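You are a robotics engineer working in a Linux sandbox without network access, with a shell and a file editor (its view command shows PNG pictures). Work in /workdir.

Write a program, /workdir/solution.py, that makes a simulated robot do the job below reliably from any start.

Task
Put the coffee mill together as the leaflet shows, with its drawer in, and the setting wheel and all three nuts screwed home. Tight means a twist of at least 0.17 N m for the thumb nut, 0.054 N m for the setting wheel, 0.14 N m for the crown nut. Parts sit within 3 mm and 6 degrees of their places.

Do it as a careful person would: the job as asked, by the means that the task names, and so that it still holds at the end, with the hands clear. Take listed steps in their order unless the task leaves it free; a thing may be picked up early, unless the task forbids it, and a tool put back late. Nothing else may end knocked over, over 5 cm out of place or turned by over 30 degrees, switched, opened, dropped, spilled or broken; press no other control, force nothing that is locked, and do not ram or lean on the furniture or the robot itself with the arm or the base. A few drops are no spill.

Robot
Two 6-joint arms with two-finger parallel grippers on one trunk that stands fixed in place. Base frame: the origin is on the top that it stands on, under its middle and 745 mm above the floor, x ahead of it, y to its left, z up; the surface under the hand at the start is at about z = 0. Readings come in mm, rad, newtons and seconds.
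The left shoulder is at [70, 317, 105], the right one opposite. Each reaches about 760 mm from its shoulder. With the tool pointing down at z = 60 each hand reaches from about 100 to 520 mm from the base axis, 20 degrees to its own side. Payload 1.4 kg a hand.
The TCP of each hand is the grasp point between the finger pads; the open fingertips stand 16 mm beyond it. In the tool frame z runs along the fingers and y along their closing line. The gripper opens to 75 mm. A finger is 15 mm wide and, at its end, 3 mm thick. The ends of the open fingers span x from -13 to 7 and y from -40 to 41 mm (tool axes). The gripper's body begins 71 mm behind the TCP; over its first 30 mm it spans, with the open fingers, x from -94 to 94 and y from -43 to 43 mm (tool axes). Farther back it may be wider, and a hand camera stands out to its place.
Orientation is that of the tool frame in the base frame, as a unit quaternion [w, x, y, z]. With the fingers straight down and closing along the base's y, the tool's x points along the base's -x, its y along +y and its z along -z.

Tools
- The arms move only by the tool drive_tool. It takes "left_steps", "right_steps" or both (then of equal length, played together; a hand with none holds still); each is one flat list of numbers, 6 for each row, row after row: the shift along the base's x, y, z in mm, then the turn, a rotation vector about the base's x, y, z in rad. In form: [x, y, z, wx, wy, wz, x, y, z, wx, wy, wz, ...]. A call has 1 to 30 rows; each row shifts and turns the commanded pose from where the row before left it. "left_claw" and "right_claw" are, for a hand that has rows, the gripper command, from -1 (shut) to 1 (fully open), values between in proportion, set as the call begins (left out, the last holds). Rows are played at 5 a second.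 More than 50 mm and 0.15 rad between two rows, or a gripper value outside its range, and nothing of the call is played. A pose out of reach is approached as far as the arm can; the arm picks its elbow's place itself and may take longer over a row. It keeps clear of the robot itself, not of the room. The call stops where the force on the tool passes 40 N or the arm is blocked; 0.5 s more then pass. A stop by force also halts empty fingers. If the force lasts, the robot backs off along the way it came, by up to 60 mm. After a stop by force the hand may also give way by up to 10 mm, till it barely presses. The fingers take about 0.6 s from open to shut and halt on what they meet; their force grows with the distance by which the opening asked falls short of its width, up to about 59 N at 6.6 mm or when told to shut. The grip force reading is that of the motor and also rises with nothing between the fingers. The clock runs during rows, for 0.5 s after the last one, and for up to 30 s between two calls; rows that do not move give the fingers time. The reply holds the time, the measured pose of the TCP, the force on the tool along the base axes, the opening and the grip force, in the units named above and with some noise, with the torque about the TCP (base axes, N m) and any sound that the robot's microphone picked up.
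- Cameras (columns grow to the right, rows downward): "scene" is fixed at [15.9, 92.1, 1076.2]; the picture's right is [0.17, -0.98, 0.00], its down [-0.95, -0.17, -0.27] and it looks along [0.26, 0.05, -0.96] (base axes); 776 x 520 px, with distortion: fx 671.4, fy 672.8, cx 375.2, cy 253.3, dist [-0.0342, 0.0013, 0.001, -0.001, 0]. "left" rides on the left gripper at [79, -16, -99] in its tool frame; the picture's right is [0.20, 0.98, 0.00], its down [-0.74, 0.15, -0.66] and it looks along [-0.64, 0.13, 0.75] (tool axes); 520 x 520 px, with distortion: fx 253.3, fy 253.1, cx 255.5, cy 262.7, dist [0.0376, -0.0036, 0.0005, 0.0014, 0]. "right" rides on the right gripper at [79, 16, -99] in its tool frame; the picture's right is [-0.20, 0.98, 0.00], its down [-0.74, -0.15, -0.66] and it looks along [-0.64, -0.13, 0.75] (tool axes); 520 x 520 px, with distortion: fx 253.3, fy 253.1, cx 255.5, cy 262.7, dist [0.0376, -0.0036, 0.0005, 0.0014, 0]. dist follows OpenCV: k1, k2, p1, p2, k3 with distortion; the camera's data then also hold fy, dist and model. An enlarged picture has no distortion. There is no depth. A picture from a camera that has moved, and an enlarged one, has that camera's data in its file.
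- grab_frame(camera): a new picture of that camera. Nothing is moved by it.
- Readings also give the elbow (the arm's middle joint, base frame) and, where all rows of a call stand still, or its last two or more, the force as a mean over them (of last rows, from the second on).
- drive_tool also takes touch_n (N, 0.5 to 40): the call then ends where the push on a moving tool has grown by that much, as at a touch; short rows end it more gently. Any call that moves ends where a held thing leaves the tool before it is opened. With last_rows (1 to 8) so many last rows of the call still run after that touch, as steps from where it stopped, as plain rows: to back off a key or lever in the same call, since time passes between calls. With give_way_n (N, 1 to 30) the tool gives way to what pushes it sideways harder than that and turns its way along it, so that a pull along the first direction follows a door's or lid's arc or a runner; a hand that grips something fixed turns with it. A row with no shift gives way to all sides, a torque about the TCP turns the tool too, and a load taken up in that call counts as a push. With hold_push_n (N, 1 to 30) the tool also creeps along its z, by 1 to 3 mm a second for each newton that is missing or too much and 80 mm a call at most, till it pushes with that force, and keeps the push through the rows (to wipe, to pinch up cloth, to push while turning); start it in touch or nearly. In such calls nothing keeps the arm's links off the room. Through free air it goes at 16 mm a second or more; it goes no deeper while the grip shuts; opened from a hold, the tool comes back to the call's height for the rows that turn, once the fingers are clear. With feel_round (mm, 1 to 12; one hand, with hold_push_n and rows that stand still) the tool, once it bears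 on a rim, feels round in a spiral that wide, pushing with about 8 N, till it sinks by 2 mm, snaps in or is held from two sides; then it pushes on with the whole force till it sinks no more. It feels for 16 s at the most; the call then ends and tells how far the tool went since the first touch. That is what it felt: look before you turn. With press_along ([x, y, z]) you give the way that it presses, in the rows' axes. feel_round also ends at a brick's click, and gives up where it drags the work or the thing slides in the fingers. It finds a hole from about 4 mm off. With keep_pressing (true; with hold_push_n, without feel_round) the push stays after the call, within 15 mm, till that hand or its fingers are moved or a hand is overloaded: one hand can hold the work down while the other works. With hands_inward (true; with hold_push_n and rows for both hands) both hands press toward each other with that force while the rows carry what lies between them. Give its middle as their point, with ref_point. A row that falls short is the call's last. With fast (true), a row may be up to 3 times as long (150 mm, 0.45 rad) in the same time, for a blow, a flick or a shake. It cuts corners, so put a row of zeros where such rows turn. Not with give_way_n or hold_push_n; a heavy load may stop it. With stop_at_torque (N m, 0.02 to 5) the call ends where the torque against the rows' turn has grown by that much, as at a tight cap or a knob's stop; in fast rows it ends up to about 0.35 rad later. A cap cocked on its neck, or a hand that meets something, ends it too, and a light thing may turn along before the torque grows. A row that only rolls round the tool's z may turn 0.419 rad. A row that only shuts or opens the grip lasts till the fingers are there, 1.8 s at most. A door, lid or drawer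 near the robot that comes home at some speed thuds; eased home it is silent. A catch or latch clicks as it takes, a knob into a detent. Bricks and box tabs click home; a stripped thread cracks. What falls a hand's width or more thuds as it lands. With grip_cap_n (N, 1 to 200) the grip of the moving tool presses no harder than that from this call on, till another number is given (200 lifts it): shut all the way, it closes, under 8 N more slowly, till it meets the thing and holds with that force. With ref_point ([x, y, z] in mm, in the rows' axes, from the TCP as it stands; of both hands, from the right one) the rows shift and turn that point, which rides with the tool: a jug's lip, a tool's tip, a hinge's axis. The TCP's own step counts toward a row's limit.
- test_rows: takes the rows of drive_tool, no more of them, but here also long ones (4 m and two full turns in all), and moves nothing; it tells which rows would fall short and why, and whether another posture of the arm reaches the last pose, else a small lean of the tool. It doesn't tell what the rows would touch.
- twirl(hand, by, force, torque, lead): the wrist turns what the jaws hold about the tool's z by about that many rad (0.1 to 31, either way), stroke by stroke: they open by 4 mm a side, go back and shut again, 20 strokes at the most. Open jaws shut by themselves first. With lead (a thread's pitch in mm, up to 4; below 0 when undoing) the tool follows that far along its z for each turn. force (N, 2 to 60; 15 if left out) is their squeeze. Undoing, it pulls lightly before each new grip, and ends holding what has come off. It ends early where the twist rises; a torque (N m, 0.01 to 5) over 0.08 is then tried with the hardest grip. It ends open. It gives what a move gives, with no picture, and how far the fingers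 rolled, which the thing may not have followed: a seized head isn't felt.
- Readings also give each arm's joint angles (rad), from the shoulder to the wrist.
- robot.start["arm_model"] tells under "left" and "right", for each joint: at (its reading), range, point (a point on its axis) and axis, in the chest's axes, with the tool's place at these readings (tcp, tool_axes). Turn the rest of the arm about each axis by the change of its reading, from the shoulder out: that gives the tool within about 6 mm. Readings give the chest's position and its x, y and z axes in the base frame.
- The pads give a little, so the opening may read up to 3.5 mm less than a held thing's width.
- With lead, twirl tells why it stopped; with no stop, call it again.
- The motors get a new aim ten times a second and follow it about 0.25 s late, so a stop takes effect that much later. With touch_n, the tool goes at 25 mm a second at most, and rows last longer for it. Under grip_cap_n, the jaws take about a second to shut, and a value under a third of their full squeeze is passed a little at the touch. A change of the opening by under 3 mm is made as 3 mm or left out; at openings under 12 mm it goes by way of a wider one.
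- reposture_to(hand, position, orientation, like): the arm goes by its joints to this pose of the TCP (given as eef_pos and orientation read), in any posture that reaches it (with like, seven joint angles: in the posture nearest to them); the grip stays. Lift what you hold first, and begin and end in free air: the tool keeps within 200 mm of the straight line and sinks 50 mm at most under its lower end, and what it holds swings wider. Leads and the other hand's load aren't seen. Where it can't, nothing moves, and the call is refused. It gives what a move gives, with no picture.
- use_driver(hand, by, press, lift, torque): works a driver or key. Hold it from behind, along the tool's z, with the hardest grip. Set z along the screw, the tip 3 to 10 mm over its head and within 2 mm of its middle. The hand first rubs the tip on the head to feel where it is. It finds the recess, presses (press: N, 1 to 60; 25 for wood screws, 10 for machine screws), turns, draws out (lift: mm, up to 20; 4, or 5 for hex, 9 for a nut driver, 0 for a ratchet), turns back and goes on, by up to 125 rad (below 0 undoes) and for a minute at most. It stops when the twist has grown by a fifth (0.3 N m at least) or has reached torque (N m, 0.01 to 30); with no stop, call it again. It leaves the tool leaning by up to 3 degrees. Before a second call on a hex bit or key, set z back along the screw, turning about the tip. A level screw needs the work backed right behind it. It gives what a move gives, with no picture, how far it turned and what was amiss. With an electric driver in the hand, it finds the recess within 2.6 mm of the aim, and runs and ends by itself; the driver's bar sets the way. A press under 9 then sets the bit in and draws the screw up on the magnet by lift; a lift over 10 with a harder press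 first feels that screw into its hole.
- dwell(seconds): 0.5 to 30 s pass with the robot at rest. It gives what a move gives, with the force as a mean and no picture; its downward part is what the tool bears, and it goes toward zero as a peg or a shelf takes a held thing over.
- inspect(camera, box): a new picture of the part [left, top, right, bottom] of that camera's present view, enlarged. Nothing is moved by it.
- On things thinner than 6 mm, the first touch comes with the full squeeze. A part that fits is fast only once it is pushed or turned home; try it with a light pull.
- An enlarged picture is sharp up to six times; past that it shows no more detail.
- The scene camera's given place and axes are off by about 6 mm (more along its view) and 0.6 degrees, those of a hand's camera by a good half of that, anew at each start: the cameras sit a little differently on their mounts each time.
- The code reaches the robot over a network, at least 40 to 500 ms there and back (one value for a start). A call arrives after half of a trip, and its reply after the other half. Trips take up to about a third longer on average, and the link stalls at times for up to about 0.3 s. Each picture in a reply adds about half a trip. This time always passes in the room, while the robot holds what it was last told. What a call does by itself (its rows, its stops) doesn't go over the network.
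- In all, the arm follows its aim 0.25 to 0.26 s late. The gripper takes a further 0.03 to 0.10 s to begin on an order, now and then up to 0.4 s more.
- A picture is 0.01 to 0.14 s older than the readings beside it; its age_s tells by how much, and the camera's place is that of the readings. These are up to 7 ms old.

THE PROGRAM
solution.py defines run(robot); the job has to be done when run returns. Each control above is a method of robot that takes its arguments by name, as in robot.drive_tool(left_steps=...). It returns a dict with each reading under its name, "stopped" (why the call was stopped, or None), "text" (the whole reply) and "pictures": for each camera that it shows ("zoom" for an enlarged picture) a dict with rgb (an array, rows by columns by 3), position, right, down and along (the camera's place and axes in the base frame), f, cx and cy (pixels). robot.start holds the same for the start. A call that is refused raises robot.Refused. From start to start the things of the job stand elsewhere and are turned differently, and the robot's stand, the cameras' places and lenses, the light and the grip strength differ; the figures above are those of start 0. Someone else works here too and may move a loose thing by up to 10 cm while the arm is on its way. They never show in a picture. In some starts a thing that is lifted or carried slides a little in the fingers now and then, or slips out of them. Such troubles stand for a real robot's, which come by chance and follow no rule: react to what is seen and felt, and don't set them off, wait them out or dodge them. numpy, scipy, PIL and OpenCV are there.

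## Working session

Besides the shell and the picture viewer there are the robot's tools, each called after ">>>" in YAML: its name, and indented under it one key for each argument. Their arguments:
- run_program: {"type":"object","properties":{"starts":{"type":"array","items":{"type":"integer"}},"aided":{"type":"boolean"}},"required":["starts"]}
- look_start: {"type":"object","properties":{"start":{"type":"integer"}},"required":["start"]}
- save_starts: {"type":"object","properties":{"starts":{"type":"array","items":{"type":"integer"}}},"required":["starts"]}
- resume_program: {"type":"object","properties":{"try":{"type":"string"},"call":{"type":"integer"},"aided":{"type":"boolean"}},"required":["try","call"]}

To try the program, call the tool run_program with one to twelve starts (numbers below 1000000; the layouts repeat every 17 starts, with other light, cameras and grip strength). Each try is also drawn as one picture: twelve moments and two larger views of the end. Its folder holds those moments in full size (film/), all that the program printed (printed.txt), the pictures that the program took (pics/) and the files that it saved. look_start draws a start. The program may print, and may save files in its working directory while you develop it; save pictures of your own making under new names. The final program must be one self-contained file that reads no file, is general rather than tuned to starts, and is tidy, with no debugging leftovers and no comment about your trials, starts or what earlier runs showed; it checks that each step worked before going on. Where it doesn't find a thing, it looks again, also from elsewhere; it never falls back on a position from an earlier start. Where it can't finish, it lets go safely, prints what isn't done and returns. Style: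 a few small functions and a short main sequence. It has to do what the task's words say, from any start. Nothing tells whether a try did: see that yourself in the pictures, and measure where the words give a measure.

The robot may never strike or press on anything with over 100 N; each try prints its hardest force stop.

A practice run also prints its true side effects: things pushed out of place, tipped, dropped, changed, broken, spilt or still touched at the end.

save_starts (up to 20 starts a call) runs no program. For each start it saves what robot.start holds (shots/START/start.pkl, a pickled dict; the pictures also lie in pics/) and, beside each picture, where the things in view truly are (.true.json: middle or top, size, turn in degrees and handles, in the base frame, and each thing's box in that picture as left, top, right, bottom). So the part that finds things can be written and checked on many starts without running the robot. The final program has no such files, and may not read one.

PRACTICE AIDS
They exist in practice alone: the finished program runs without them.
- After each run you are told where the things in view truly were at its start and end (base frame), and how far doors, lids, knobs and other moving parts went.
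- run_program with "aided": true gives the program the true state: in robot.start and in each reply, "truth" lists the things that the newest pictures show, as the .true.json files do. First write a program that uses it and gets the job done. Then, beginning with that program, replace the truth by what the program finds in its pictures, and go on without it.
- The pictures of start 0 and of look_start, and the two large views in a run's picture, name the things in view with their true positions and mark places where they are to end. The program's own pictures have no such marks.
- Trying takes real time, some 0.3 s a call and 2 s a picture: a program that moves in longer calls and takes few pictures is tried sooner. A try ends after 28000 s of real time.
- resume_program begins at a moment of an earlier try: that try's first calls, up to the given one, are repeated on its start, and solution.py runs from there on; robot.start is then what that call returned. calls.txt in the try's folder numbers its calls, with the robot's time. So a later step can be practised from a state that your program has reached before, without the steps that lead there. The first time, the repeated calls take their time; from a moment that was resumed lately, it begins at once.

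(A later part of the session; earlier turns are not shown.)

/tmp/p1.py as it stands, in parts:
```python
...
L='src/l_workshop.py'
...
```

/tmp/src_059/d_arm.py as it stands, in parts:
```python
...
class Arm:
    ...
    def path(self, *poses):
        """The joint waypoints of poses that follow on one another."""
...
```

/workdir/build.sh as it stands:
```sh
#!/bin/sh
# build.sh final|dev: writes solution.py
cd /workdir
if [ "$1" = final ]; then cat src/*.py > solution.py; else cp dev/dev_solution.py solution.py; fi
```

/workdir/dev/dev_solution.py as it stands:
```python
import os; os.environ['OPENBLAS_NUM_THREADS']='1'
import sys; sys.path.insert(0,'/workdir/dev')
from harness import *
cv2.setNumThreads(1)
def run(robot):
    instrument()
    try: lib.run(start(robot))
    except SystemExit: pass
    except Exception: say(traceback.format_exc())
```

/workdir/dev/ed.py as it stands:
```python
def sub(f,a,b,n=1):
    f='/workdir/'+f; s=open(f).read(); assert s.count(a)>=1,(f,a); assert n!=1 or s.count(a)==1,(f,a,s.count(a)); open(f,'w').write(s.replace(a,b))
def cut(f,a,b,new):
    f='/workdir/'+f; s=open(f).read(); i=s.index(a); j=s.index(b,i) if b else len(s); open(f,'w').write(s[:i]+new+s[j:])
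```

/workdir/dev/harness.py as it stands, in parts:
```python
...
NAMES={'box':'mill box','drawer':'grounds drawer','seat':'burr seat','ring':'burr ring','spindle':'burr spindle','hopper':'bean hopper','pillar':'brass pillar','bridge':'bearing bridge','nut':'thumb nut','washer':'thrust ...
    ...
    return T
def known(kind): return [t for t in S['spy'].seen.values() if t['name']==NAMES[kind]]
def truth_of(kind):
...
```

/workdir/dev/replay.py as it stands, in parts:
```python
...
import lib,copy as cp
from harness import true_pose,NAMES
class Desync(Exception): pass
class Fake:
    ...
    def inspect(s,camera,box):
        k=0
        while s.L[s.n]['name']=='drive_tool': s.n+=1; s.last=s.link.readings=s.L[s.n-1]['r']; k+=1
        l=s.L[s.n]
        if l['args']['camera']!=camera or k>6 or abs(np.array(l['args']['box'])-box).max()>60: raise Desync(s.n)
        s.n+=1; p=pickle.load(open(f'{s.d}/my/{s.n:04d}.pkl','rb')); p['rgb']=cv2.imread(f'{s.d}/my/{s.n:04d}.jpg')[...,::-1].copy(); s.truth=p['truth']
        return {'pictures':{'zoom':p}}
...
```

```bash
cd /workdir && python - <<'E'
import sys; sys.path.insert(0,'dev')
from ed import *
h=open('dev/harness.py').read(); i=h.index('NAMES='); j=h.index('def known')
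sub('dev/replay.py','from harness import true_pose,NAMES\n',h[i:j])
cut('dev/replay.py','        k=0\n','        s.n+=1; p=','''        ok=[n for n in range(s.n,min(s.n+14,len(s.L))) if s.L[n]['name']=='inspect' and s.L[n]['args']['camera']==camera]
        if not ok: raise Desync(s.n)
        while s.n<ok[0]:
            if s.L[s.n]['name']=='drive_tool': s.last=s.link.readings=s.L[s.n]['r']
            s.n+=1
''')
E
(timeout 560 python dev/replay.py 058_start184 > /tmp/r1.txt 2>&1 & timeout 560 python dev/replay.py 058_start178 > /tmp/r2.txt 2>&1; wait); cat /tmp/r1.txt /tmp/r2.txt
```

```text
058_start184 drawer Trouble("the drawer isn't seen between the fingers") [3, 3, 0]
058_start184 burr_seat ok [11, 5, 0]
058_start184 burr_ring ok [5, 1, 0]
058_start184 spindle ok [5, 5, 0]
058_start184 hopper ok [6, 2, 0]
058_start184 first_pillar ok [9, 0, 0]
  [423] pillar 0.70->0.86 err old [ 2.1  3.5 -4.6] new [-0.9  1.3 -2.4]
058_start184 second_pillar ok [18, 3, 1]
058_start184 bridge ok [11, 0, 0]
058_start184 first_thumb_nut Trouble('the fingers missed the first thumb nut') [6, 0, 0]
058_start184 second_thumb_nut Trouble('the right hand was stopped: it fell short') [6, 0, 0]
058_start184 thrust_washer Trouble('the right hand was stopped: it fell short') None
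058_start184 setting_wheel ok [9, 0, 0]
058_start184 crank ok [7, 6, 0]
  [931] crown 0.66->0.83 err old [-1.1  1.4 -1.4] new [-0.8 -0.6 -0.1]
058_start184 crown_nut ok [9, 1, 1]
058_start178 drawer Trouble("the drawer isn't seen between the fingers") [3, 3, 0]
058_start178 burr_seat ok [13, 3, 0]
058_start178 burr_ring ok [4, 1, 0]
058_start178 spindle ok [5, 5, 0]
058_start178 hopper Trouble('the left hand was stopped: it fell short') None
058_start178 first_pillar ok [10, 0, 0]
058_start178 second_pillar ok [18, 0, 0]
058_start178 bridge ok [10, 0, 0]
058_start178 first_thumb_nut ok [7, 0, 0]
058_start178 second_thumb_nut Trouble('the fingers missed the second thumb nut') [14, 0, 0]
058_start178 thrust_washer ok [8, 0, 0]
058_start178 setting_wheel ok [9, 0, 0]
058_start178 crank ok [6, 5, 0]
058_start178 crown_nut Trouble('the right hand was stopped: it fell short') None
```

```bash
cd /workdir && ./build.sh final && python -c "import solution; print('ok')" && awk 'length>130' solution.py | head && wc -l solution.py && diff /tmp/final_059.py solution.py
```

```text
ok
2140 solution.py
7a8
> from copy import copy
907c908
<          "drawer": Grip((0, -22, 19), 18, (90,), (25, 15)),
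---
>          "drawer": Grip((0, -24, 14), 18, (90,), (25, 30, 20)),
1208c1209,1212
<         """The few likeliest places of a thing in some cameras' views, as (camera, pose)."""
---
>         """The few likeliest places of a thing in some cameras' views, as (camera, pose); first where it was last seen."""
>         camera, view = views[0]
>         if thing.pose is not None and camera.arm and view.holds(view.pixels(thing.pose[:3, 3])):
>             yield camera, thing.pose
1217c1221
<         return chosen[:4]
---
>         yield from chosen[:4]
1351a1356,1364
>     def back_out(self):
>         """Draws the held part off the mill, the way it went on, if it is there."""
>         arm, part = self.holder, self.load
>         place = inv(self.box.pose) @ arm.pose() @ inv(self.hold)
>         way = unit(gap(part.home, part.over(part.home))[:3])
>         out = gap(place, part.over(part.home))[:3]
>         if norm(np.cross(out, way)) < 25 and out @ way > -10:
>             arm.shift(*self.box.pose[:3, :3] @ way * (out @ way + 12), stride=10)
> 
1354a1368
>         self.back_out()
1366c1380,1382
<         self.check_hold()
---
>         with suppress(Trouble):
>             self.check_hold()
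>         self.check_grip()
1374,1375c1390
<     def held(self, pose=None):
<         """A guess of where the held part is."""
---
>     def check_grip(self):
1377a1393,1396
> 
>     def held(self, pose=None):
>         """A guess of where the held part is."""
>         self.check_grip()
1381,1385c1400,1403
<     def check_hold(self):
<         """Looks how the held part lies between the fingers, where it may have slid or swung."""
<         part, tool, others = self.load, self.holder.pose(), self.others(self.load)
<         pose = self.held().pose
<         view = self.cameras[self.holder].look(apply(pose, part.mesh.points), 12)
---
>     def seen_in_hand(self, pose):
>         """Fits the held part near a pose, from which it may have slid a little or swung."""
>         mesh, tool, others = self.load.mesh, self.holder.pose(), self.others(self.load)
>         view = self.cameras[self.holder].look(apply(pose, mesh.points), 12)
1389c1407
<             starts = [pose] + [slide(view, part.mesh, start, 10, others, tool @ roll(90)) for start in swung]
---
>             starts = [pose] + [slide(view, mesh, start, 10, others, tool @ roll(90)) for start in swung]
1392a1411,1419
>         return guess
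> 
>     def check_hold(self):
>         """Looks how the held part lies between the fingers. The long spindle may have slid far."""
>         part, pose = self.load, self.held().pose
>         guess = self.seen_in_hand(pose)
>         for slid in (24, 12, -14) if part.kind == "spindle" else ():
>             if guess.support < 0.65:
>                 guess = best_of([guess, self.seen_in_hand(pose @ at(z=-slid))])
1395c1422
<         self.hold, part.pose = inv(guess.pose) @ tool, guess.pose
---
>         self.hold, part.pose = inv(guess.pose) @ self.holder.pose(), guess.pose
1524,1528c1551,1567
<         """Fits a part, the mill and some loose parts of it to both hands' views. Returns the part's pose on the mill."""
<         box = Guess(self.mill(part, *loose), self.box.pose, [1.5, 1.5, 1, 0.3, 0.3, 1.5])
<         box.first = upright(box.pose)
<         mates = [Guess(mate.mesh, self.box.pose @ mate.place, [0.5, 0.5, 0.5, 0.3, 0.3, 3]) for mate in loose]
<         fit(views, [guess, box, *mates], self.others(part, self.box), (12, 6, 4, 3))
---
>         """Fits a part, the mill and some loose parts of it to both hands' views. Returns the part's fit.
> 
>         Where that is poor, the part is also tried nearer to the working hand's camera and farther from it.
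>         """
>         def fitted(depth):
>             own, side, moved = map(copy, (*views, guess))
>             moved.pose = moved.first = at(*depth * unit(guess.pose[:3, 3] - own.pose[:3, 3])) @ guess.pose
>             box = Guess(self.mill(part, *loose), self.box.pose, [1.5, 1.5, 1, 0.3, 0.3, 1.5])
>             box.first = upright(box.pose)
>             mates = [Guess(mate.mesh, self.box.pose @ mate.place, [0.5, 0.5, 0.5, 0.3, 0.3, 3]) for mate in loose]
>             return fit([own, side], [moved, box, *mates], self.others(part, self.box), (12, 6, 4, 3)), box, mates, side
> 
>         best = fitted(0)
>         for depth in (-3, 3, -6, 6):
>             if best[0].support < 0.77 and (other := fitted(depth))[0].support > best[0].support + 0.05:
>                 best = other
>         found, box, mates, side = best
1531,1535c1570,1574
<         self.skew, self.box.pose = views[1].pose @ inv(self.cameras[self.other(arm)].pose()), box.pose
<         for mate, found in zip(loose, mates):
<             if found.support > 0.5 and mate.is_home(inv(box.pose) @ found.pose):
<                 mate.settle(inv(box.pose) @ found.pose)
<         return inv(box.pose) @ guess.pose
---
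>         self.skew, self.box.pose = side.pose @ inv(self.cameras[self.other(arm)].pose()), box.pose
>         for mate, seen in zip(loose, mates):
>             if seen.support > 0.5 and mate.is_home(inv(box.pose) @ seen.pose):
>                 mate.settle(inv(box.pose) @ seen.pose)
>         return found
1548c1587
<             seen = self.fit_mill(arm, views, part, held, *([part.mate] if part.mate and around is not None else []))
---
>             held = self.fit_mill(arm, views, part, held, *([part.mate] if part.mate and around is not None else []))
1553c1592
<         return seen
---
>         return inv(self.box.pose) @ held.pose
1677,1678c1716
<             guess = Guess(part.mesh, start, [1.5, 1.5, 2, 3, 3, 3])
<             seen = self.fit_mill(arm, views, part, guess)
---
>             guess = self.fit_mill(arm, views, part, Guess(part.mesh, start, [1.5, 1.5, 2, 3, 3, 3]))
1680c1718
<                 part.settle(seen)
---
>                 part.settle(inv(self.box.pose) @ guess.pose)
1814a1853
>             part.pose, part.place = self.box.pose @ part.place, None
2030,2038d2068
< 
<     def back_out(self):
<         """Draws the held part off the mill, the way it went on."""
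<         arm, part = self.holder, self.load
<         place = inv(self.box.pose) @ arm.pose() @ inv(self.hold)
<         way = unit(gap(part.home, part.over(part.home))[:3])
<         out = gap(place, part.over(part.home))[:3]
<         if norm(np.cross(out, way)) < 25 and out @ way > -10:
<             arm.shift(*self.box.pose[:3, :3] @ way * (out @ way + 12), stride=10)
```

```bash
cd /workdir && cat src/f_parts.py src/g_bench.py src/h_lookout.py
```

```text
# ---------------------------------------------------------------- the job

class Grip:
    """How a kind of part is taken.

    point: where the fingertips take it; width: their opening there, below 0 where they are spread inside it;
    headings: those the tool may have in the part's frame; leans: those of the tool, the best first;
    drop: how far over its place it is let go; lane: the heading in the box's frame that keeps the fingers off the
    studs, and its leeway; wall: the radius and the slant of a round wall that is pinched, and how far that turns it.
    """

    def __init__(self, point, width, headings=range(0, 360, ROUND), leans=(15, 20, 25), drop=1, lane=(0, 90), wall=(0, 0, 0)):
        self.point, self.width, self.headings, self.leans = point, width, headings, leans
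        self.drop, self.lane, self.wall = drop, lane, wall
        loose = max(width + 10, wall[1])
        self.open, self.loose, self.shut = (min(loose + 6, FULL_OPENING), loose, 0) if width > 0 else (12, 20, 8 - width)

    def fits(self, opening):
        """Whether the fingers' opening tells that they hold the part."""
        return abs(opening - abs(self.width) + 1.5) < min(abs(self.width) / 2, 3.5)

    def hold(self, heading, lean):
        """The tool's pose in the frame of the part."""
        spot = at(*self.point, heading) @ at(0, self.wall[0], 0.06 * min(abs(lean), 25)) @ roll(-self.wall[1])
        return spot @ pointing(0, 0, 0, 0, lean) @ inv(FINGERTIPS)

    def keeps_lane(self, tool):
        return abs(wrap(heading_of(tool) - self.lane[0], 180)) <= self.lane[1]


FINGERTIPS = at(1.5, 0, 10.7)
GRIPS = {"box": Grip((0, 0, 57), -30, (90, 270), (0, 10, 20)),
         "drawer": Grip((0, -24, 14), 18, (90,), (25, 30, 20)),
         "seat": Grip((0, 0, 4.5), 62, (0, 180), (10, 20), 6),
         "ring": Grip((0, 0, 14), 52, leans=(12, 18), drop=-0.3, lane=(0, 16)),
         "spindle": Grip((0, 0, 46), 10, lane=(90, 45)),
         "hopper": Grip((0, 0, 23), 5, drop=0.3, lane=(0, 20), wall=(35.4, 26.5, 4)),
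         "pillar": Grip((0, 0, 40), 14, drop=12),
         "bridge": Grip((0, 0, 3), 20, (0, 180), (15, 20, 25, 30, 35)),
         "nut": Grip((0, 0, 8), 25, leans=(20, 25), drop=5.5),
         "washer": Grip((0, 0, 2.5), 22, (75, 90, 105, 255, 270, 285), drop=6),
         "wheel": Grip((0, 0, 6.5), 34, leans=(20, 25), drop=5),
         "crank": Grip((0, 0, 5), 20, (0, 180), (20, 25, 30)),
         "crown": Grip((0, 0, 8.5), 21, leans=(20, 25), drop=6)}
SQUARE = Grip((0, 0, 149.5), 7, (0, 90, 180, 270))
KNOB = Grip((76.2, 0, 27), 24)
DRAWER_WALL = Grip((37.9, 50, 20), 4, (90, 270), (10, 20))
DRAWER_PUSH = Grip((0, -31, 19), 0, leans=(15, 25, 5))

# lead: mm a turn. push: how far (mm) the hand leans on the part as it runs down, which keeps the spindle from turning
# along; press: the same in newtons for tightening. It is tight when it resists with a twist (N m) over some steps
# (degrees).
Thread = namedtuple("Thread", "lead push press twist steps step")
# The heights at which a part can catch on the studs and on the spindle.
STUD_LEDGES, SPINDLE_LEDGES = [137.5, 122], [162, 151.5, 142.4]


class Part:
    """A thing on the table, at `pose`, or on the mill, at `place` in the box's frame.

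    home: where it belongs there; entries: the heights at which it may catch on its way; mate: what it is centred on;
    origin: where it was taken from; rests: the ways in which it can lie on the table, upright first.
    """

    def __init__(self, name, kind, home=None, entries=(), mate=None, thread=None):
        self.name, self.kind, self.mesh, self.grip = name, kind, MESHES[kind], GRIPS.get(kind)
        self.symmetry = SYMMETRY.get(kind, ROUND)
        self.home, self.entries, self.mate, self.thread = home, entries, mate, thread
        self.pose = self.place = self.origin = None
        self.rests = [at(z=-apply(tumble, self.mesh.points)[:, 2].min()) @ tumble for tumble in [at(), *TUMBLES.get(kind, [])]]

    def turned(self, pose):
        """The poses in which the part looks the same as in a pose."""
        return [pose @ at(yaw=yaw) for yaw in range(0, 360, self.symmetry)]

    def rest_at(self, pose):
        """The way of lying that is nearest to a pose."""
        if tilt_of(pose) < 45:
            return self.rests[0]
        return max((way for rest in self.rests for way in self.turned(rest)), key=lambda way: way[2, :3] @ pose[2, :3])

    def symmetry_at(self, rest):
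        return 360 if 45 < tilt_of(rest) < 175 else self.symmetry

    def grip_at(self, pose):
        """How the part is taken where it lies. A fallen one is gripped across, at any lean, the steepest first."""
        if tilt_of(pose) < 45:
            return self.grip
        grip = KNOB if self.kind == "crank" else self.grip
        slopes = {heading: abs((pose @ at(yaw=heading))[2, 1]) for heading in range(0, 360, ROUND)}
        return Grip(np.subtract(grip.point, (0, 0, 1.5)), grip.width,
                    [heading for heading in slopes if slopes[heading] < min(slopes.values()) + 0.05],
                    sorted(range(-175, 181, 5), key=lambda lean: abs(abs(lean) - tilt_of(pose))))

    def levels(self):
        """The heights at which it can rest: on the table, on a board or on its props."""
        return [0] if self.home is None else [0, 8, 22 if self.kind == "spindle" else 16]

    def is_home(self, place):
        """Whether the part sits at its place; the drawer may lack a last push."""
        return norm(gap(self.home, place)[:3]) < (10 if self.kind == "drawer" else 2.5) and tilt_of(place) < 5

    def settle(self, seen):
        """Takes note of where the part sits on the mill; what its seat fixes is known better than it is seen."""
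        if not self.thread and not self.is_home(seen):
            self.place = seen
            return
        off = gap(self.home, seen @ at(z=70 * (self.kind == "spindle")))[:2]
        play = {"drawer": 10, "seat": 0.7, "spindle": 2.4}.get(self.kind, 1.5 if self.mate else 0.3)
        x, y = self.home[:2, 3] + off * min(1, play / (norm(off) + 1e-9))
        self.place = at(x, y, max(seen[2, 3] * bool(self.thread), self.home[2, 3]), yaw_of(seen))

    def is_captive(self, height):
        """Whether the part is so far on its way that it can't stray."""
        return height < (135 if self.kind == "bridge" else self.entries[0] - 2.5)

    def wants_rubbing(self, height, stalls):
        """Whether the part, caught at a height for some tries, is to be rubbed. The loose spindle would just tilt along."""
        if self.kind == "bridge":
            return min(abs(height - ledge) for ledge in STUD_LEDGES) < 2 and stalls != 6
        return stalls % 4 != 3 if self.is_captive(height) else height > 100 and stalls > 2 and stalls % 2 == 1

    def over(self, place):
        """Where the part is lined up before it goes to a place."""
        return at(0, -112, 3) @ place if self.kind == "drawer" else at(z=self.entries[0] + 5 - place[2, 3]) @ place


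def parts_in_order():
    seat = Part("burr seat", "seat", at(z=62), [*STUD_LEDGES, 70])
    ring = Part("burr ring", "ring", at(z=67), [71, 69], seat)
    spindle = Part("spindle", "spindle", at(z=69), [77], seat)
    wheel = Part("setting wheel", "wheel", at(z=127.7), SPINDLE_LEDGES, spindle, Thread(1.5, 10, 24, 0.11, 3, 12))
    crank = Part("crank", "crank", at(z=142.4), SPINDLE_LEDGES[:2], wheel)
    return [Part("drawer", "drawer", at(0, -60, 10)), seat, ring, spindle,
            Part("hopper", "hopper", at(z=81), [88, 84], ring),
            Part("first pillar", "pillar", at(-50, 0, 67), STUD_LEDGES),
            Part("second pillar", "pillar", at(50, 0, 67), STUD_LEDGES),
            Part("bridge", "bridge", at(z=117.7), SPINDLE_LEDGES + STUD_LEDGES, spindle),
            Part("first thumb nut", "nut", at(-50, 0, 123.7), STUD_LEDGES[:1], thread=Thread(1, 0, 0, 0.3, 2, 3)),
            Part("second thumb nut", "nut", at(50, 0, 123.7), STUD_LEDGES[:1], thread=Thread(1, 0, 0, 0.3, 2, 3)),
            Part("thrust washer", "washer", at(z=123.7), SPINDLE_LEDGES, spindle),
            wheel, crank,
            Part("crown nut", "crown", at(z=151.4), SPINDLE_LEDGES[:1], crank, Thread(1, 10, 0, 0.36, 2, 4))]


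# ---------------------------------------------------------------- moving among the things

class Bench:
    """The robot and what it knows of the things on the table. `holder` is the arm that holds a part, the `load`,
    by a `grip`; `hold` is its tool's pose in that part's frame."""

    def __init__(self, robot):
        self.link = Link(robot)
        self.arms = [Arm(self.link, side) for side in ("left", "right")]
        self.cameras = {arm: Camera(self.link, arm.side, arm) for arm in self.arms}
        self.scene = Camera(self.link, "scene")
        self.box, self.parts = Part("box", "box"), parts_in_order()
        self.drawer, self.crank = self.parts[0], self.parts[-2]
        self.boards = [Part("first board", "board"), Part("second board", "board")]
        self.fixtures = [TRUNK]
        self.holder = self.load = self.grip = self.hold = None
        self.skew = np.eye(4)

    def mill(self, *but):
        return sum((part.mesh.moved(part.place) for part in self.parts if part.place is not None and part not in but),
                   self.box.mesh)

    def mesh_of(self, thing):
        return self.mill() if thing is self.box else thing.mesh

    def hands(self):
        return [mesh for arm in self.arms for mesh in arm.meshes()]

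    def things(self, *but):
        """The meshes of the mill and the loose parts where they stand, but for some."""
        return [(self.mill(*but) if thing is self.box else thing.mesh).moved(thing.pose)
                for thing in [*self.parts, self.box] if thing.pose is not None and thing not in but]

    def others(self, *but):
        return self.hands() + self.things(*but)

    def relief(self, margin, *but):
        """The things in the way. Where parts are yet to be found, all counts as tall as the tallest part."""
        if any(board.pose is None for board in self.boards):
            ground = [block(*TABLE[0], *TABLE[1], 0, 120)]
        else:
            tall = 107 * (sum(part.pose is None and part.place is None for part in self.parts) > 1)
            ground = [board.mesh.moved(at(z=tall) @ board.pose) for board in self.boards]
        return Relief([*self.fixtures, *self.things(*but), *ground], margin)

    def other(self, arm):
        return self.arms[arm is self.arms[0]]

    def nearest(self, pose):
        return min(self.arms, key=lambda arm: arm.distance(pose))

    def nearest_free(self, pose):
        return self.other(self.holder) if self.holder else self.nearest(pose)

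    def clearance(self, arm, waypoints, other_joints=None):
        """How far the middle of an arm keeps from that of the other one, and from the trunk."""
        body = self.other(arm).skeleton(self.other(arm).joints() if other_joints is None else other_joints)
        balls = np.vstack([arm.skeleton(joints) for joints in waypoints])
        return min(norm(balls[:, None] - body).min(), norm(balls[:, :2]).min() + 35)

    def route(self, arm, pose, way=DOWN):
        if arm is self.holder:
            return arm.route(pose, self.relief(21, self.load), apply(inv(self.hold), self.load.mesh.points), way)
        return arm.route(pose, self.relief(21, *[self.load] * bool(self.holder)))

    def move(self, arm, pose, way=DOWN, opening=None):
        """Takes a hand to a pose; an empty one also to an opening. The other hand makes room."""
        waypoints, other = self.route(arm, pose, way), self.other(arm)
        if self.clearance(arm, waypoints) < ROOM:
            aside, parked = (self.clearance(arm, waypoints, other.solve(other.stand(swing))) for swing in (ASIDE, PARKED))
            self.withdraw(other, PARKED if aside < min(parked - 5, ROOM) else ASIDE)
            waypoints = self.route(arm, pose, way)
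        arm.travel(waypoints, opening=None if arm is self.holder else opening)

    def withdraw(self, arm, bearing=ASIDE):
        """Takes a hand to its own side, after the other one if that is in its way."""
        def room(each):
            return self.clearance(each, self.route(each, each.stand(bearing)))

        other = self.other(arm)
        for each in (other, arm) if (own := room(arm)) < TIGHT and room(other) > own + 5 else (arm,):
            each.travel(self.route(each, each.stand(bearing)), opening=None if each is self.holder else FULL_OPENING)

    def park(self):
        for arm in self.arms:
            self.withdraw(arm, PARKED)

    def overlook(self, arm, spot, spin=0, lean=15, height=200, opening=FULL_OPENING):
        """Takes a hand to where its camera looks down on a spot, or as near to that as it can. Returns the camera."""
        bearing, ahead = arm.bearing(spot), height * np.tan(np.radians(0.7 * lean + 10))
        wished = at(*spot[:2, 3], height, bearing + spin) @ pointing(-ahead, 0, 0, 0, lean)
        easy = at(*arm.foot, 0, np.clip(bearing, -75, 75)) @ pointing(250, 0, 170, spin, 25)
        stands = (nudge(wished, gap(wished, easy) * share) for share in np.linspace(0, 1, 21))
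        stand = next((stand for stand in stands if arm.distance(stand) < 450 and arm.reaches(stand)), easy)
        lift = self.relief(20).depth(apply(stand, hand_points(opening))) + 15
        self.move(arm, arm.over(stand, max(lift, 0)), opening=opening)
        return self.cameras[arm]


# ---------------------------------------------------------------- finding the things

class Lookout(Bench):
    def survey(self):
        """Finds the leaflet, the box, the boards and the parts, and the robot's own errors on the way."""
        self.park()
        self.fixtures += self.find_leaflet(self.scene.look())
        self.find([self.box])
        calibration = Calibration(list(self.cameras.values()), [self.box, *self.boards])
        for arm in self.arms:
            for opening, *stand in ((62, 0, 12, 190), (30, 60, 20, 185), (62, 0, 45, 200), (62, -60, 15, 175)):
                camera = self.overlook(arm, self.box.pose, *stand, opening)
                if stand[0] >= 0:
                    self.gauge_fingers(calibration, camera)
                self.gauge(calibration, camera, self.box)
            self.withdraw(arm, PARKED)
        self.find(self.boards)
        for board in self.boards:
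            view = self.overlook(self.nearest(board.pose), board.pose).look()
            same, turned = (self.locate(view, board, [board.pose @ at(yaw=yaw)], 35) for yaw in (0, 90))
            if (found := turned if turned.support > same.support + 0.1 else same).support > 0.55:
                board.pose = found.pose
        for arm in self.arms:
            near, far = sorted(self.boards, key=lambda board: arm.distance(board.pose))
            for board, *stand in ((far, 0, 20, 150), (far, 40, 5, 120), (near, 55, 12, 160), (near, 0, 12, 185),
                                  (near, -55, 22, 160), (near, 0, 0, 130)):
                self.gauge(calibration, self.overlook(arm, board.pose, *stand), board)
        self.find(self.parts, [board.pose for board in self.boards])

    def find_leaflet(self, view):
        """The leaflet's stand, from the near edge of the largest white patch; nothing if it isn't seen."""
        pixels = np.moveaxis(np.mgrid[:view.size[1], :view.size[0]][::-1], 0, -1)
        whiteness = view.rgb.min(2) * (view.on_plane(pixels, 0)[..., 0] > 330)
        paper = cv2.morphologyEx(np.uint8(whiteness > 0.55 * np.percentile(whiteness, 99)), cv2.MORPH_CLOSE, np.ones((5, 5)))
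        patch = max(cv2.findContours(paper, cv2.RETR_EXTERNAL, cv2.CHAIN_APPROX_SIMPLE)[0], key=cv2.contourArea)
        corners = view.on_plane(cv2.approxPolyDP(cv2.convexHull(patch), 4, True)[:, 0], 0)
        sides = [side for side in np.stack([corners, np.roll(corners, 1, 0)], 1) if abs(side[0, 1] - side[1, 1]) > 150]
        if not sides:
            return []
        right, left = sorted(min(sides, key=lambda side: side[:, 0].sum()), key=lambda corner: corner[1])
        width = norm(left - right)
        hidden = max(420 - width, 0)
        stand = solid(*[outline(0.4 * z, 250, -hidden, width + hidden, z, 0) for z in (0, 20, 45, 80, 120, 170, 220, 280)])
        return [stand.moved(at(*right, np.degrees(np.arctan2(right[0] - left[0], left[1] - right[1]))))]

    def gauge_fingers(self, calibration, camera):
        """Tells the calibration where a camera sees its own fingers."""
        pose, mesh = camera.arm.pose(), fingers(camera.arm.opening())
        view = camera.look(apply(pose, [[0, -42, 25], [0, 42, 25], [0, 0, -25]]), 14)
        starts = [slide(view, mesh, at(*view.pose[:3, 2] * depth) @ pose, 7) for depth in (0, -6, 6, -12, 12)]
        found = best_of(fit([view], [Guess(mesh, start, [5, 5, 5, 1, 1, 1])], [PALM.moved(pose)], (16, 8, 4, 3))
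                        for start in starts)
        if found.support > 0.6:
            calibration.add(camera, view, None, found)

    def gauge(self, calibration, camera, landmark):
        """Tells the calibration where a camera sees the box or a board."""
        view, others = camera.look(apply(landmark.pose, landmark.mesh.points), 35), self.others(landmark)
        if landmark is self.box:
            start, slack = swivel(view, landmark.mesh, landmark.pose, others), [15, 15, 15, 5, 5, 5]
        else:
            start, slack = slide(view, landmark.mesh, landmark.pose, 30, others, np.eye(4), (-2, 0, 2)), [6, 6, 4, 1.2, 1.2, 2]
        found = fit([view], [Guess(landmark.mesh, start, slack)], others, (18, 10, 5, 3, 3))
        if found.support > 0.55:
            calibration.add(camera, view, landmark, found)

    def lookouts(self, spots):
        """Takes the hands from stand to stand, and gives the cameras to look with: first over some spots, then the
        fixed one, then all over the table."""
        for spin in (0, -50, 50) if spots else ():
            yield list({self.overlook(self.nearest_free(spot), spot, spin) for spot in spots})
        self.park()
        yield [self.scene]
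        near = spots[0] if spots else at(330, 0)
        sweep = [at(x, y) for x in (200, 400) for y in range(-480, 561, 130)]
        for count, spot in enumerate(sorted(sweep, key=lambda spot: norm(gap(spot, near)[:2]))):
            yield [self.overlook(self.nearest_free(spot), spot), self.scene][:1 + count % 2]

    def find(self, things, spots=(), fallen=False):
        """Finds things anew; they may have fallen over."""
        is_found = self.identify_twice if fallen else self.identify
        for cameras in self.lookouts(spots):
            views = [(camera, camera.look()) for camera in cameras]
            things = [thing for thing in things if not is_found(thing, views)]
            if not things:
                return
        raise Lost(f"the {things[0].name} can't be found")

    def candidates(self, thing, views, rests, covers):
        """The few likeliest places of a thing in some cameras' views, as (camera, pose); first where it was last seen."""
        camera, view = views[0]
        if thing.pose is not None and camera.arm and view.holds(view.pixels(thing.pose[:3, 3])):
            yield camera, thing.pose
        mesh, tint, places, chosen = self.mesh_of(thing), TINTS[thing.kind], [], []
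        for (camera, view), rest in product(views, rests):
            for score, pose in search(view, mesh, tint, at(z=np.mean(thing.levels())) @ rest, thing.symmetry_at(rest), covers):
                places.append((score * likeness(view.tint_of(mesh.moved(pose), covers), tint) ** 0.5, camera, pose))
        for score, camera, pose in sorted(places, key=lambda place: -place[0]):
            if score > 0.1 and all(camera is not other or norm(apply(pose, mesh.middle()) - apply(old, mesh.middle())) > 12
                                   for other, old in chosen):
                chosen.append((camera, pose))
        yield from chosen[:4]

    def ways_near(self, thing, pose, rest):
        """Poses in which a thing lies in a way, about where it is in a pose.

        Round parts are turned as their board is, and the box faces roughly as it did.
        """
        middle = self.mesh_of(thing).middle()
        spot, yaw = apply(pose, middle)[:2], yaw_of(pose @ inv(thing.rest_at(pose)))
        if thing.symmetry_at(rest) == ROUND:
            yaw = yaw_of(min(self.boards, key=lambda board: norm(board.pose[:2, 3] - spot)).pose)
        centred = at(*-apply(rest, middle)[:2], np.mean(thing.levels())) @ rest
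        yaws = yaw + np.arange(0, thing.symmetry_at(rest), 30 if tilt_of(rest) else 90)
        if thing is self.box and thing.pose is not None:
            yaws = yaws[abs(wrap(yaws - yaw_of(thing.pose))) < 80]
        return [at(*spot, 0, yaw) @ centred for yaw in yaws]

    def identify(self, thing, views, rests=(at(),)):
        """Looks closely at the likeliest places of a thing in some cameras' views. Returns whether it is found."""
        mesh, taken = self.mesh_of(thing), [Relief(self.fixtures, 15), Relief([TRUNK, *self.things(thing)], 0)]
        twins = [twin.mesh.moved(twin.pose) for twin in self.boards + self.parts
                 if twin.kind == thing.kind and twin is not thing and twin.pose is not None]
        covers, best = self.others(thing) + twins, (0.55, None)
        for camera, pose in self.candidates(thing, views, rests, covers):
            view = camera.look(apply(pose, mesh.points), 20)
            guess = max((self.locate(view, thing, self.ways_near(thing, pose, rest), 20) for rest in rests),
                        key=lambda guess: (guess.support - 0.5) * guess.seen)
            found = mesh.moved(guess.pose)
            is_new = all(norm((twin.middle() - found.middle())[:2]) > np.ptp(mesh.points[:, 0]) / 2 + 5 for twin in twins)
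            is_free = thing not in self.parts or all(np.mean(relief.under(found.points) > found.points[:, 2] + 1) < 0.5
                                                     for relief in taken)
            is_plain = guess.seen > max(60, len(view.contour(found)[0]) / 2)
            if is_new and is_free and is_plain and likeness(view.tint_of(found, covers), TINTS[thing.kind]) > 0.4:
                best = max(best, (guess.support, guess.pose), key=lambda pair: pair[0])
            if best[0] > 0.7:
                break
        if best[1] is not None:
            thing.pose = best[1]
        return best[1] is not None

    def identify_twice(self, part, views):
        """Whether a part is found within reach, lying in any way, and is seen there from another side too."""
        before = part.pose
        if self.identify(part, views, part.rests) and 130 < (arm := self.nearest(part.pose)).distance(part.pose) < 590:
            camera = self.overlook(arm, part.pose, 30 * np.sign(wrap(arm.bearing(part.pose) - heading_of(arm.pose()))), 10, 160)
            if self.identify(part, [(camera, camera.look(apply(part.pose, part.mesh.points), 50))], part.rests):
                return True
        part.pose = before
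        return False

    def locate(self, view, thing, poses, reach):
        """Fits a thing to a picture, near one of some poses. A part may also lie higher, lower or tilted."""
        rest, is_part = thing.rest_at(poses[0]), thing in self.parts
        mesh, others, is_round = self.mesh_of(thing).moved(rest), self.others(thing), thing.symmetry_at(rest) == ROUND
        yaws, spin = [0] if is_round or reach < 10 else np.arange(-2, 3) * reach / 5, 0.1 if is_round else 6

        def sought(poses, tilt):
            starts = (slide(view, mesh, pose, reach, others, np.eye(4), yaws) for pose in poses)
            return best_of(fit([view], [Guess(mesh, start, [8, 8, 8, tilt, tilt, spin])], others, (12, 6, 4, 3))
                           for start in starts)

        guess = sought([pose @ inv(rest) for pose in poses], 2)
        if is_part and guess.support < 0.62:
            changes = [at(z=-8), at(z=8), roll(13), roll(-13), pitch(13), pitch(-13)]
            guess = best_of([guess, sought([upright(guess.pose) @ change for change in changes], 6)])
        eye, (*_, height) = view.pose[:3, 3], guess.pose[:3, 3]
        level = min(thing.levels(), key=lambda level: abs(level - height))
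        flat = at(*eye + (guess.pose[:3, 3] - eye) * (level - eye[2]) / (height - eye[2]), yaw_of(guess.pose))
        resting = fit([view], [Guess(mesh, flat, [5, 5, 0.8, 0.1, 0.1, spin])], others, (6, 3))
        if resting.support > guess.support - 0.1:
            guess, flat = resting, upright(resting.pose)
        if guess is resting or not is_part:
            guess.pose = flat
        guess.pose = guess.pose @ rest
        return guess

    def sight(self, arm, thing, reach=20):
        """Looks at a thing that stands about where it is thought to be."""
        for reach in (reach, 45):
            view = self.cameras[arm].look(apply(thing.pose, self.mesh_of(thing).points), reach + 5)
            if thing is self.box and self.crank.place is not None:
                self.follow_crank(view)
            guess = self.locate(view, thing, [thing.pose], reach)
            if guess.support > 0.55:
                thing.pose = guess.pose
                return
        raise Trouble(f"the {thing.name} isn't where it was")

    def follow_crank(self, view):
        """Finds how the crank is turned on the mill."""
        mesh, pose, others = self.crank.mesh, self.box.pose @ self.crank.place, self.others(self.crank)
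        for yaws, least in (([0], 60), (range(0, 360, 4), 90)):
            start = slide(view, mesh, pose, 3, others, np.eye(4), yaws)
            guess = fit([view], [Guess(mesh, start, [1.5, 1.5, 1, 0.5, 0.5, 5])], others, (12, 6, 4, 3))
            if guess.support > 0.55 and guess.seen > least:
                self.crank.place = at(*self.crank.place[:3, 3], yaw_of(inv(self.box.pose) @ guess.pose))
                return
```

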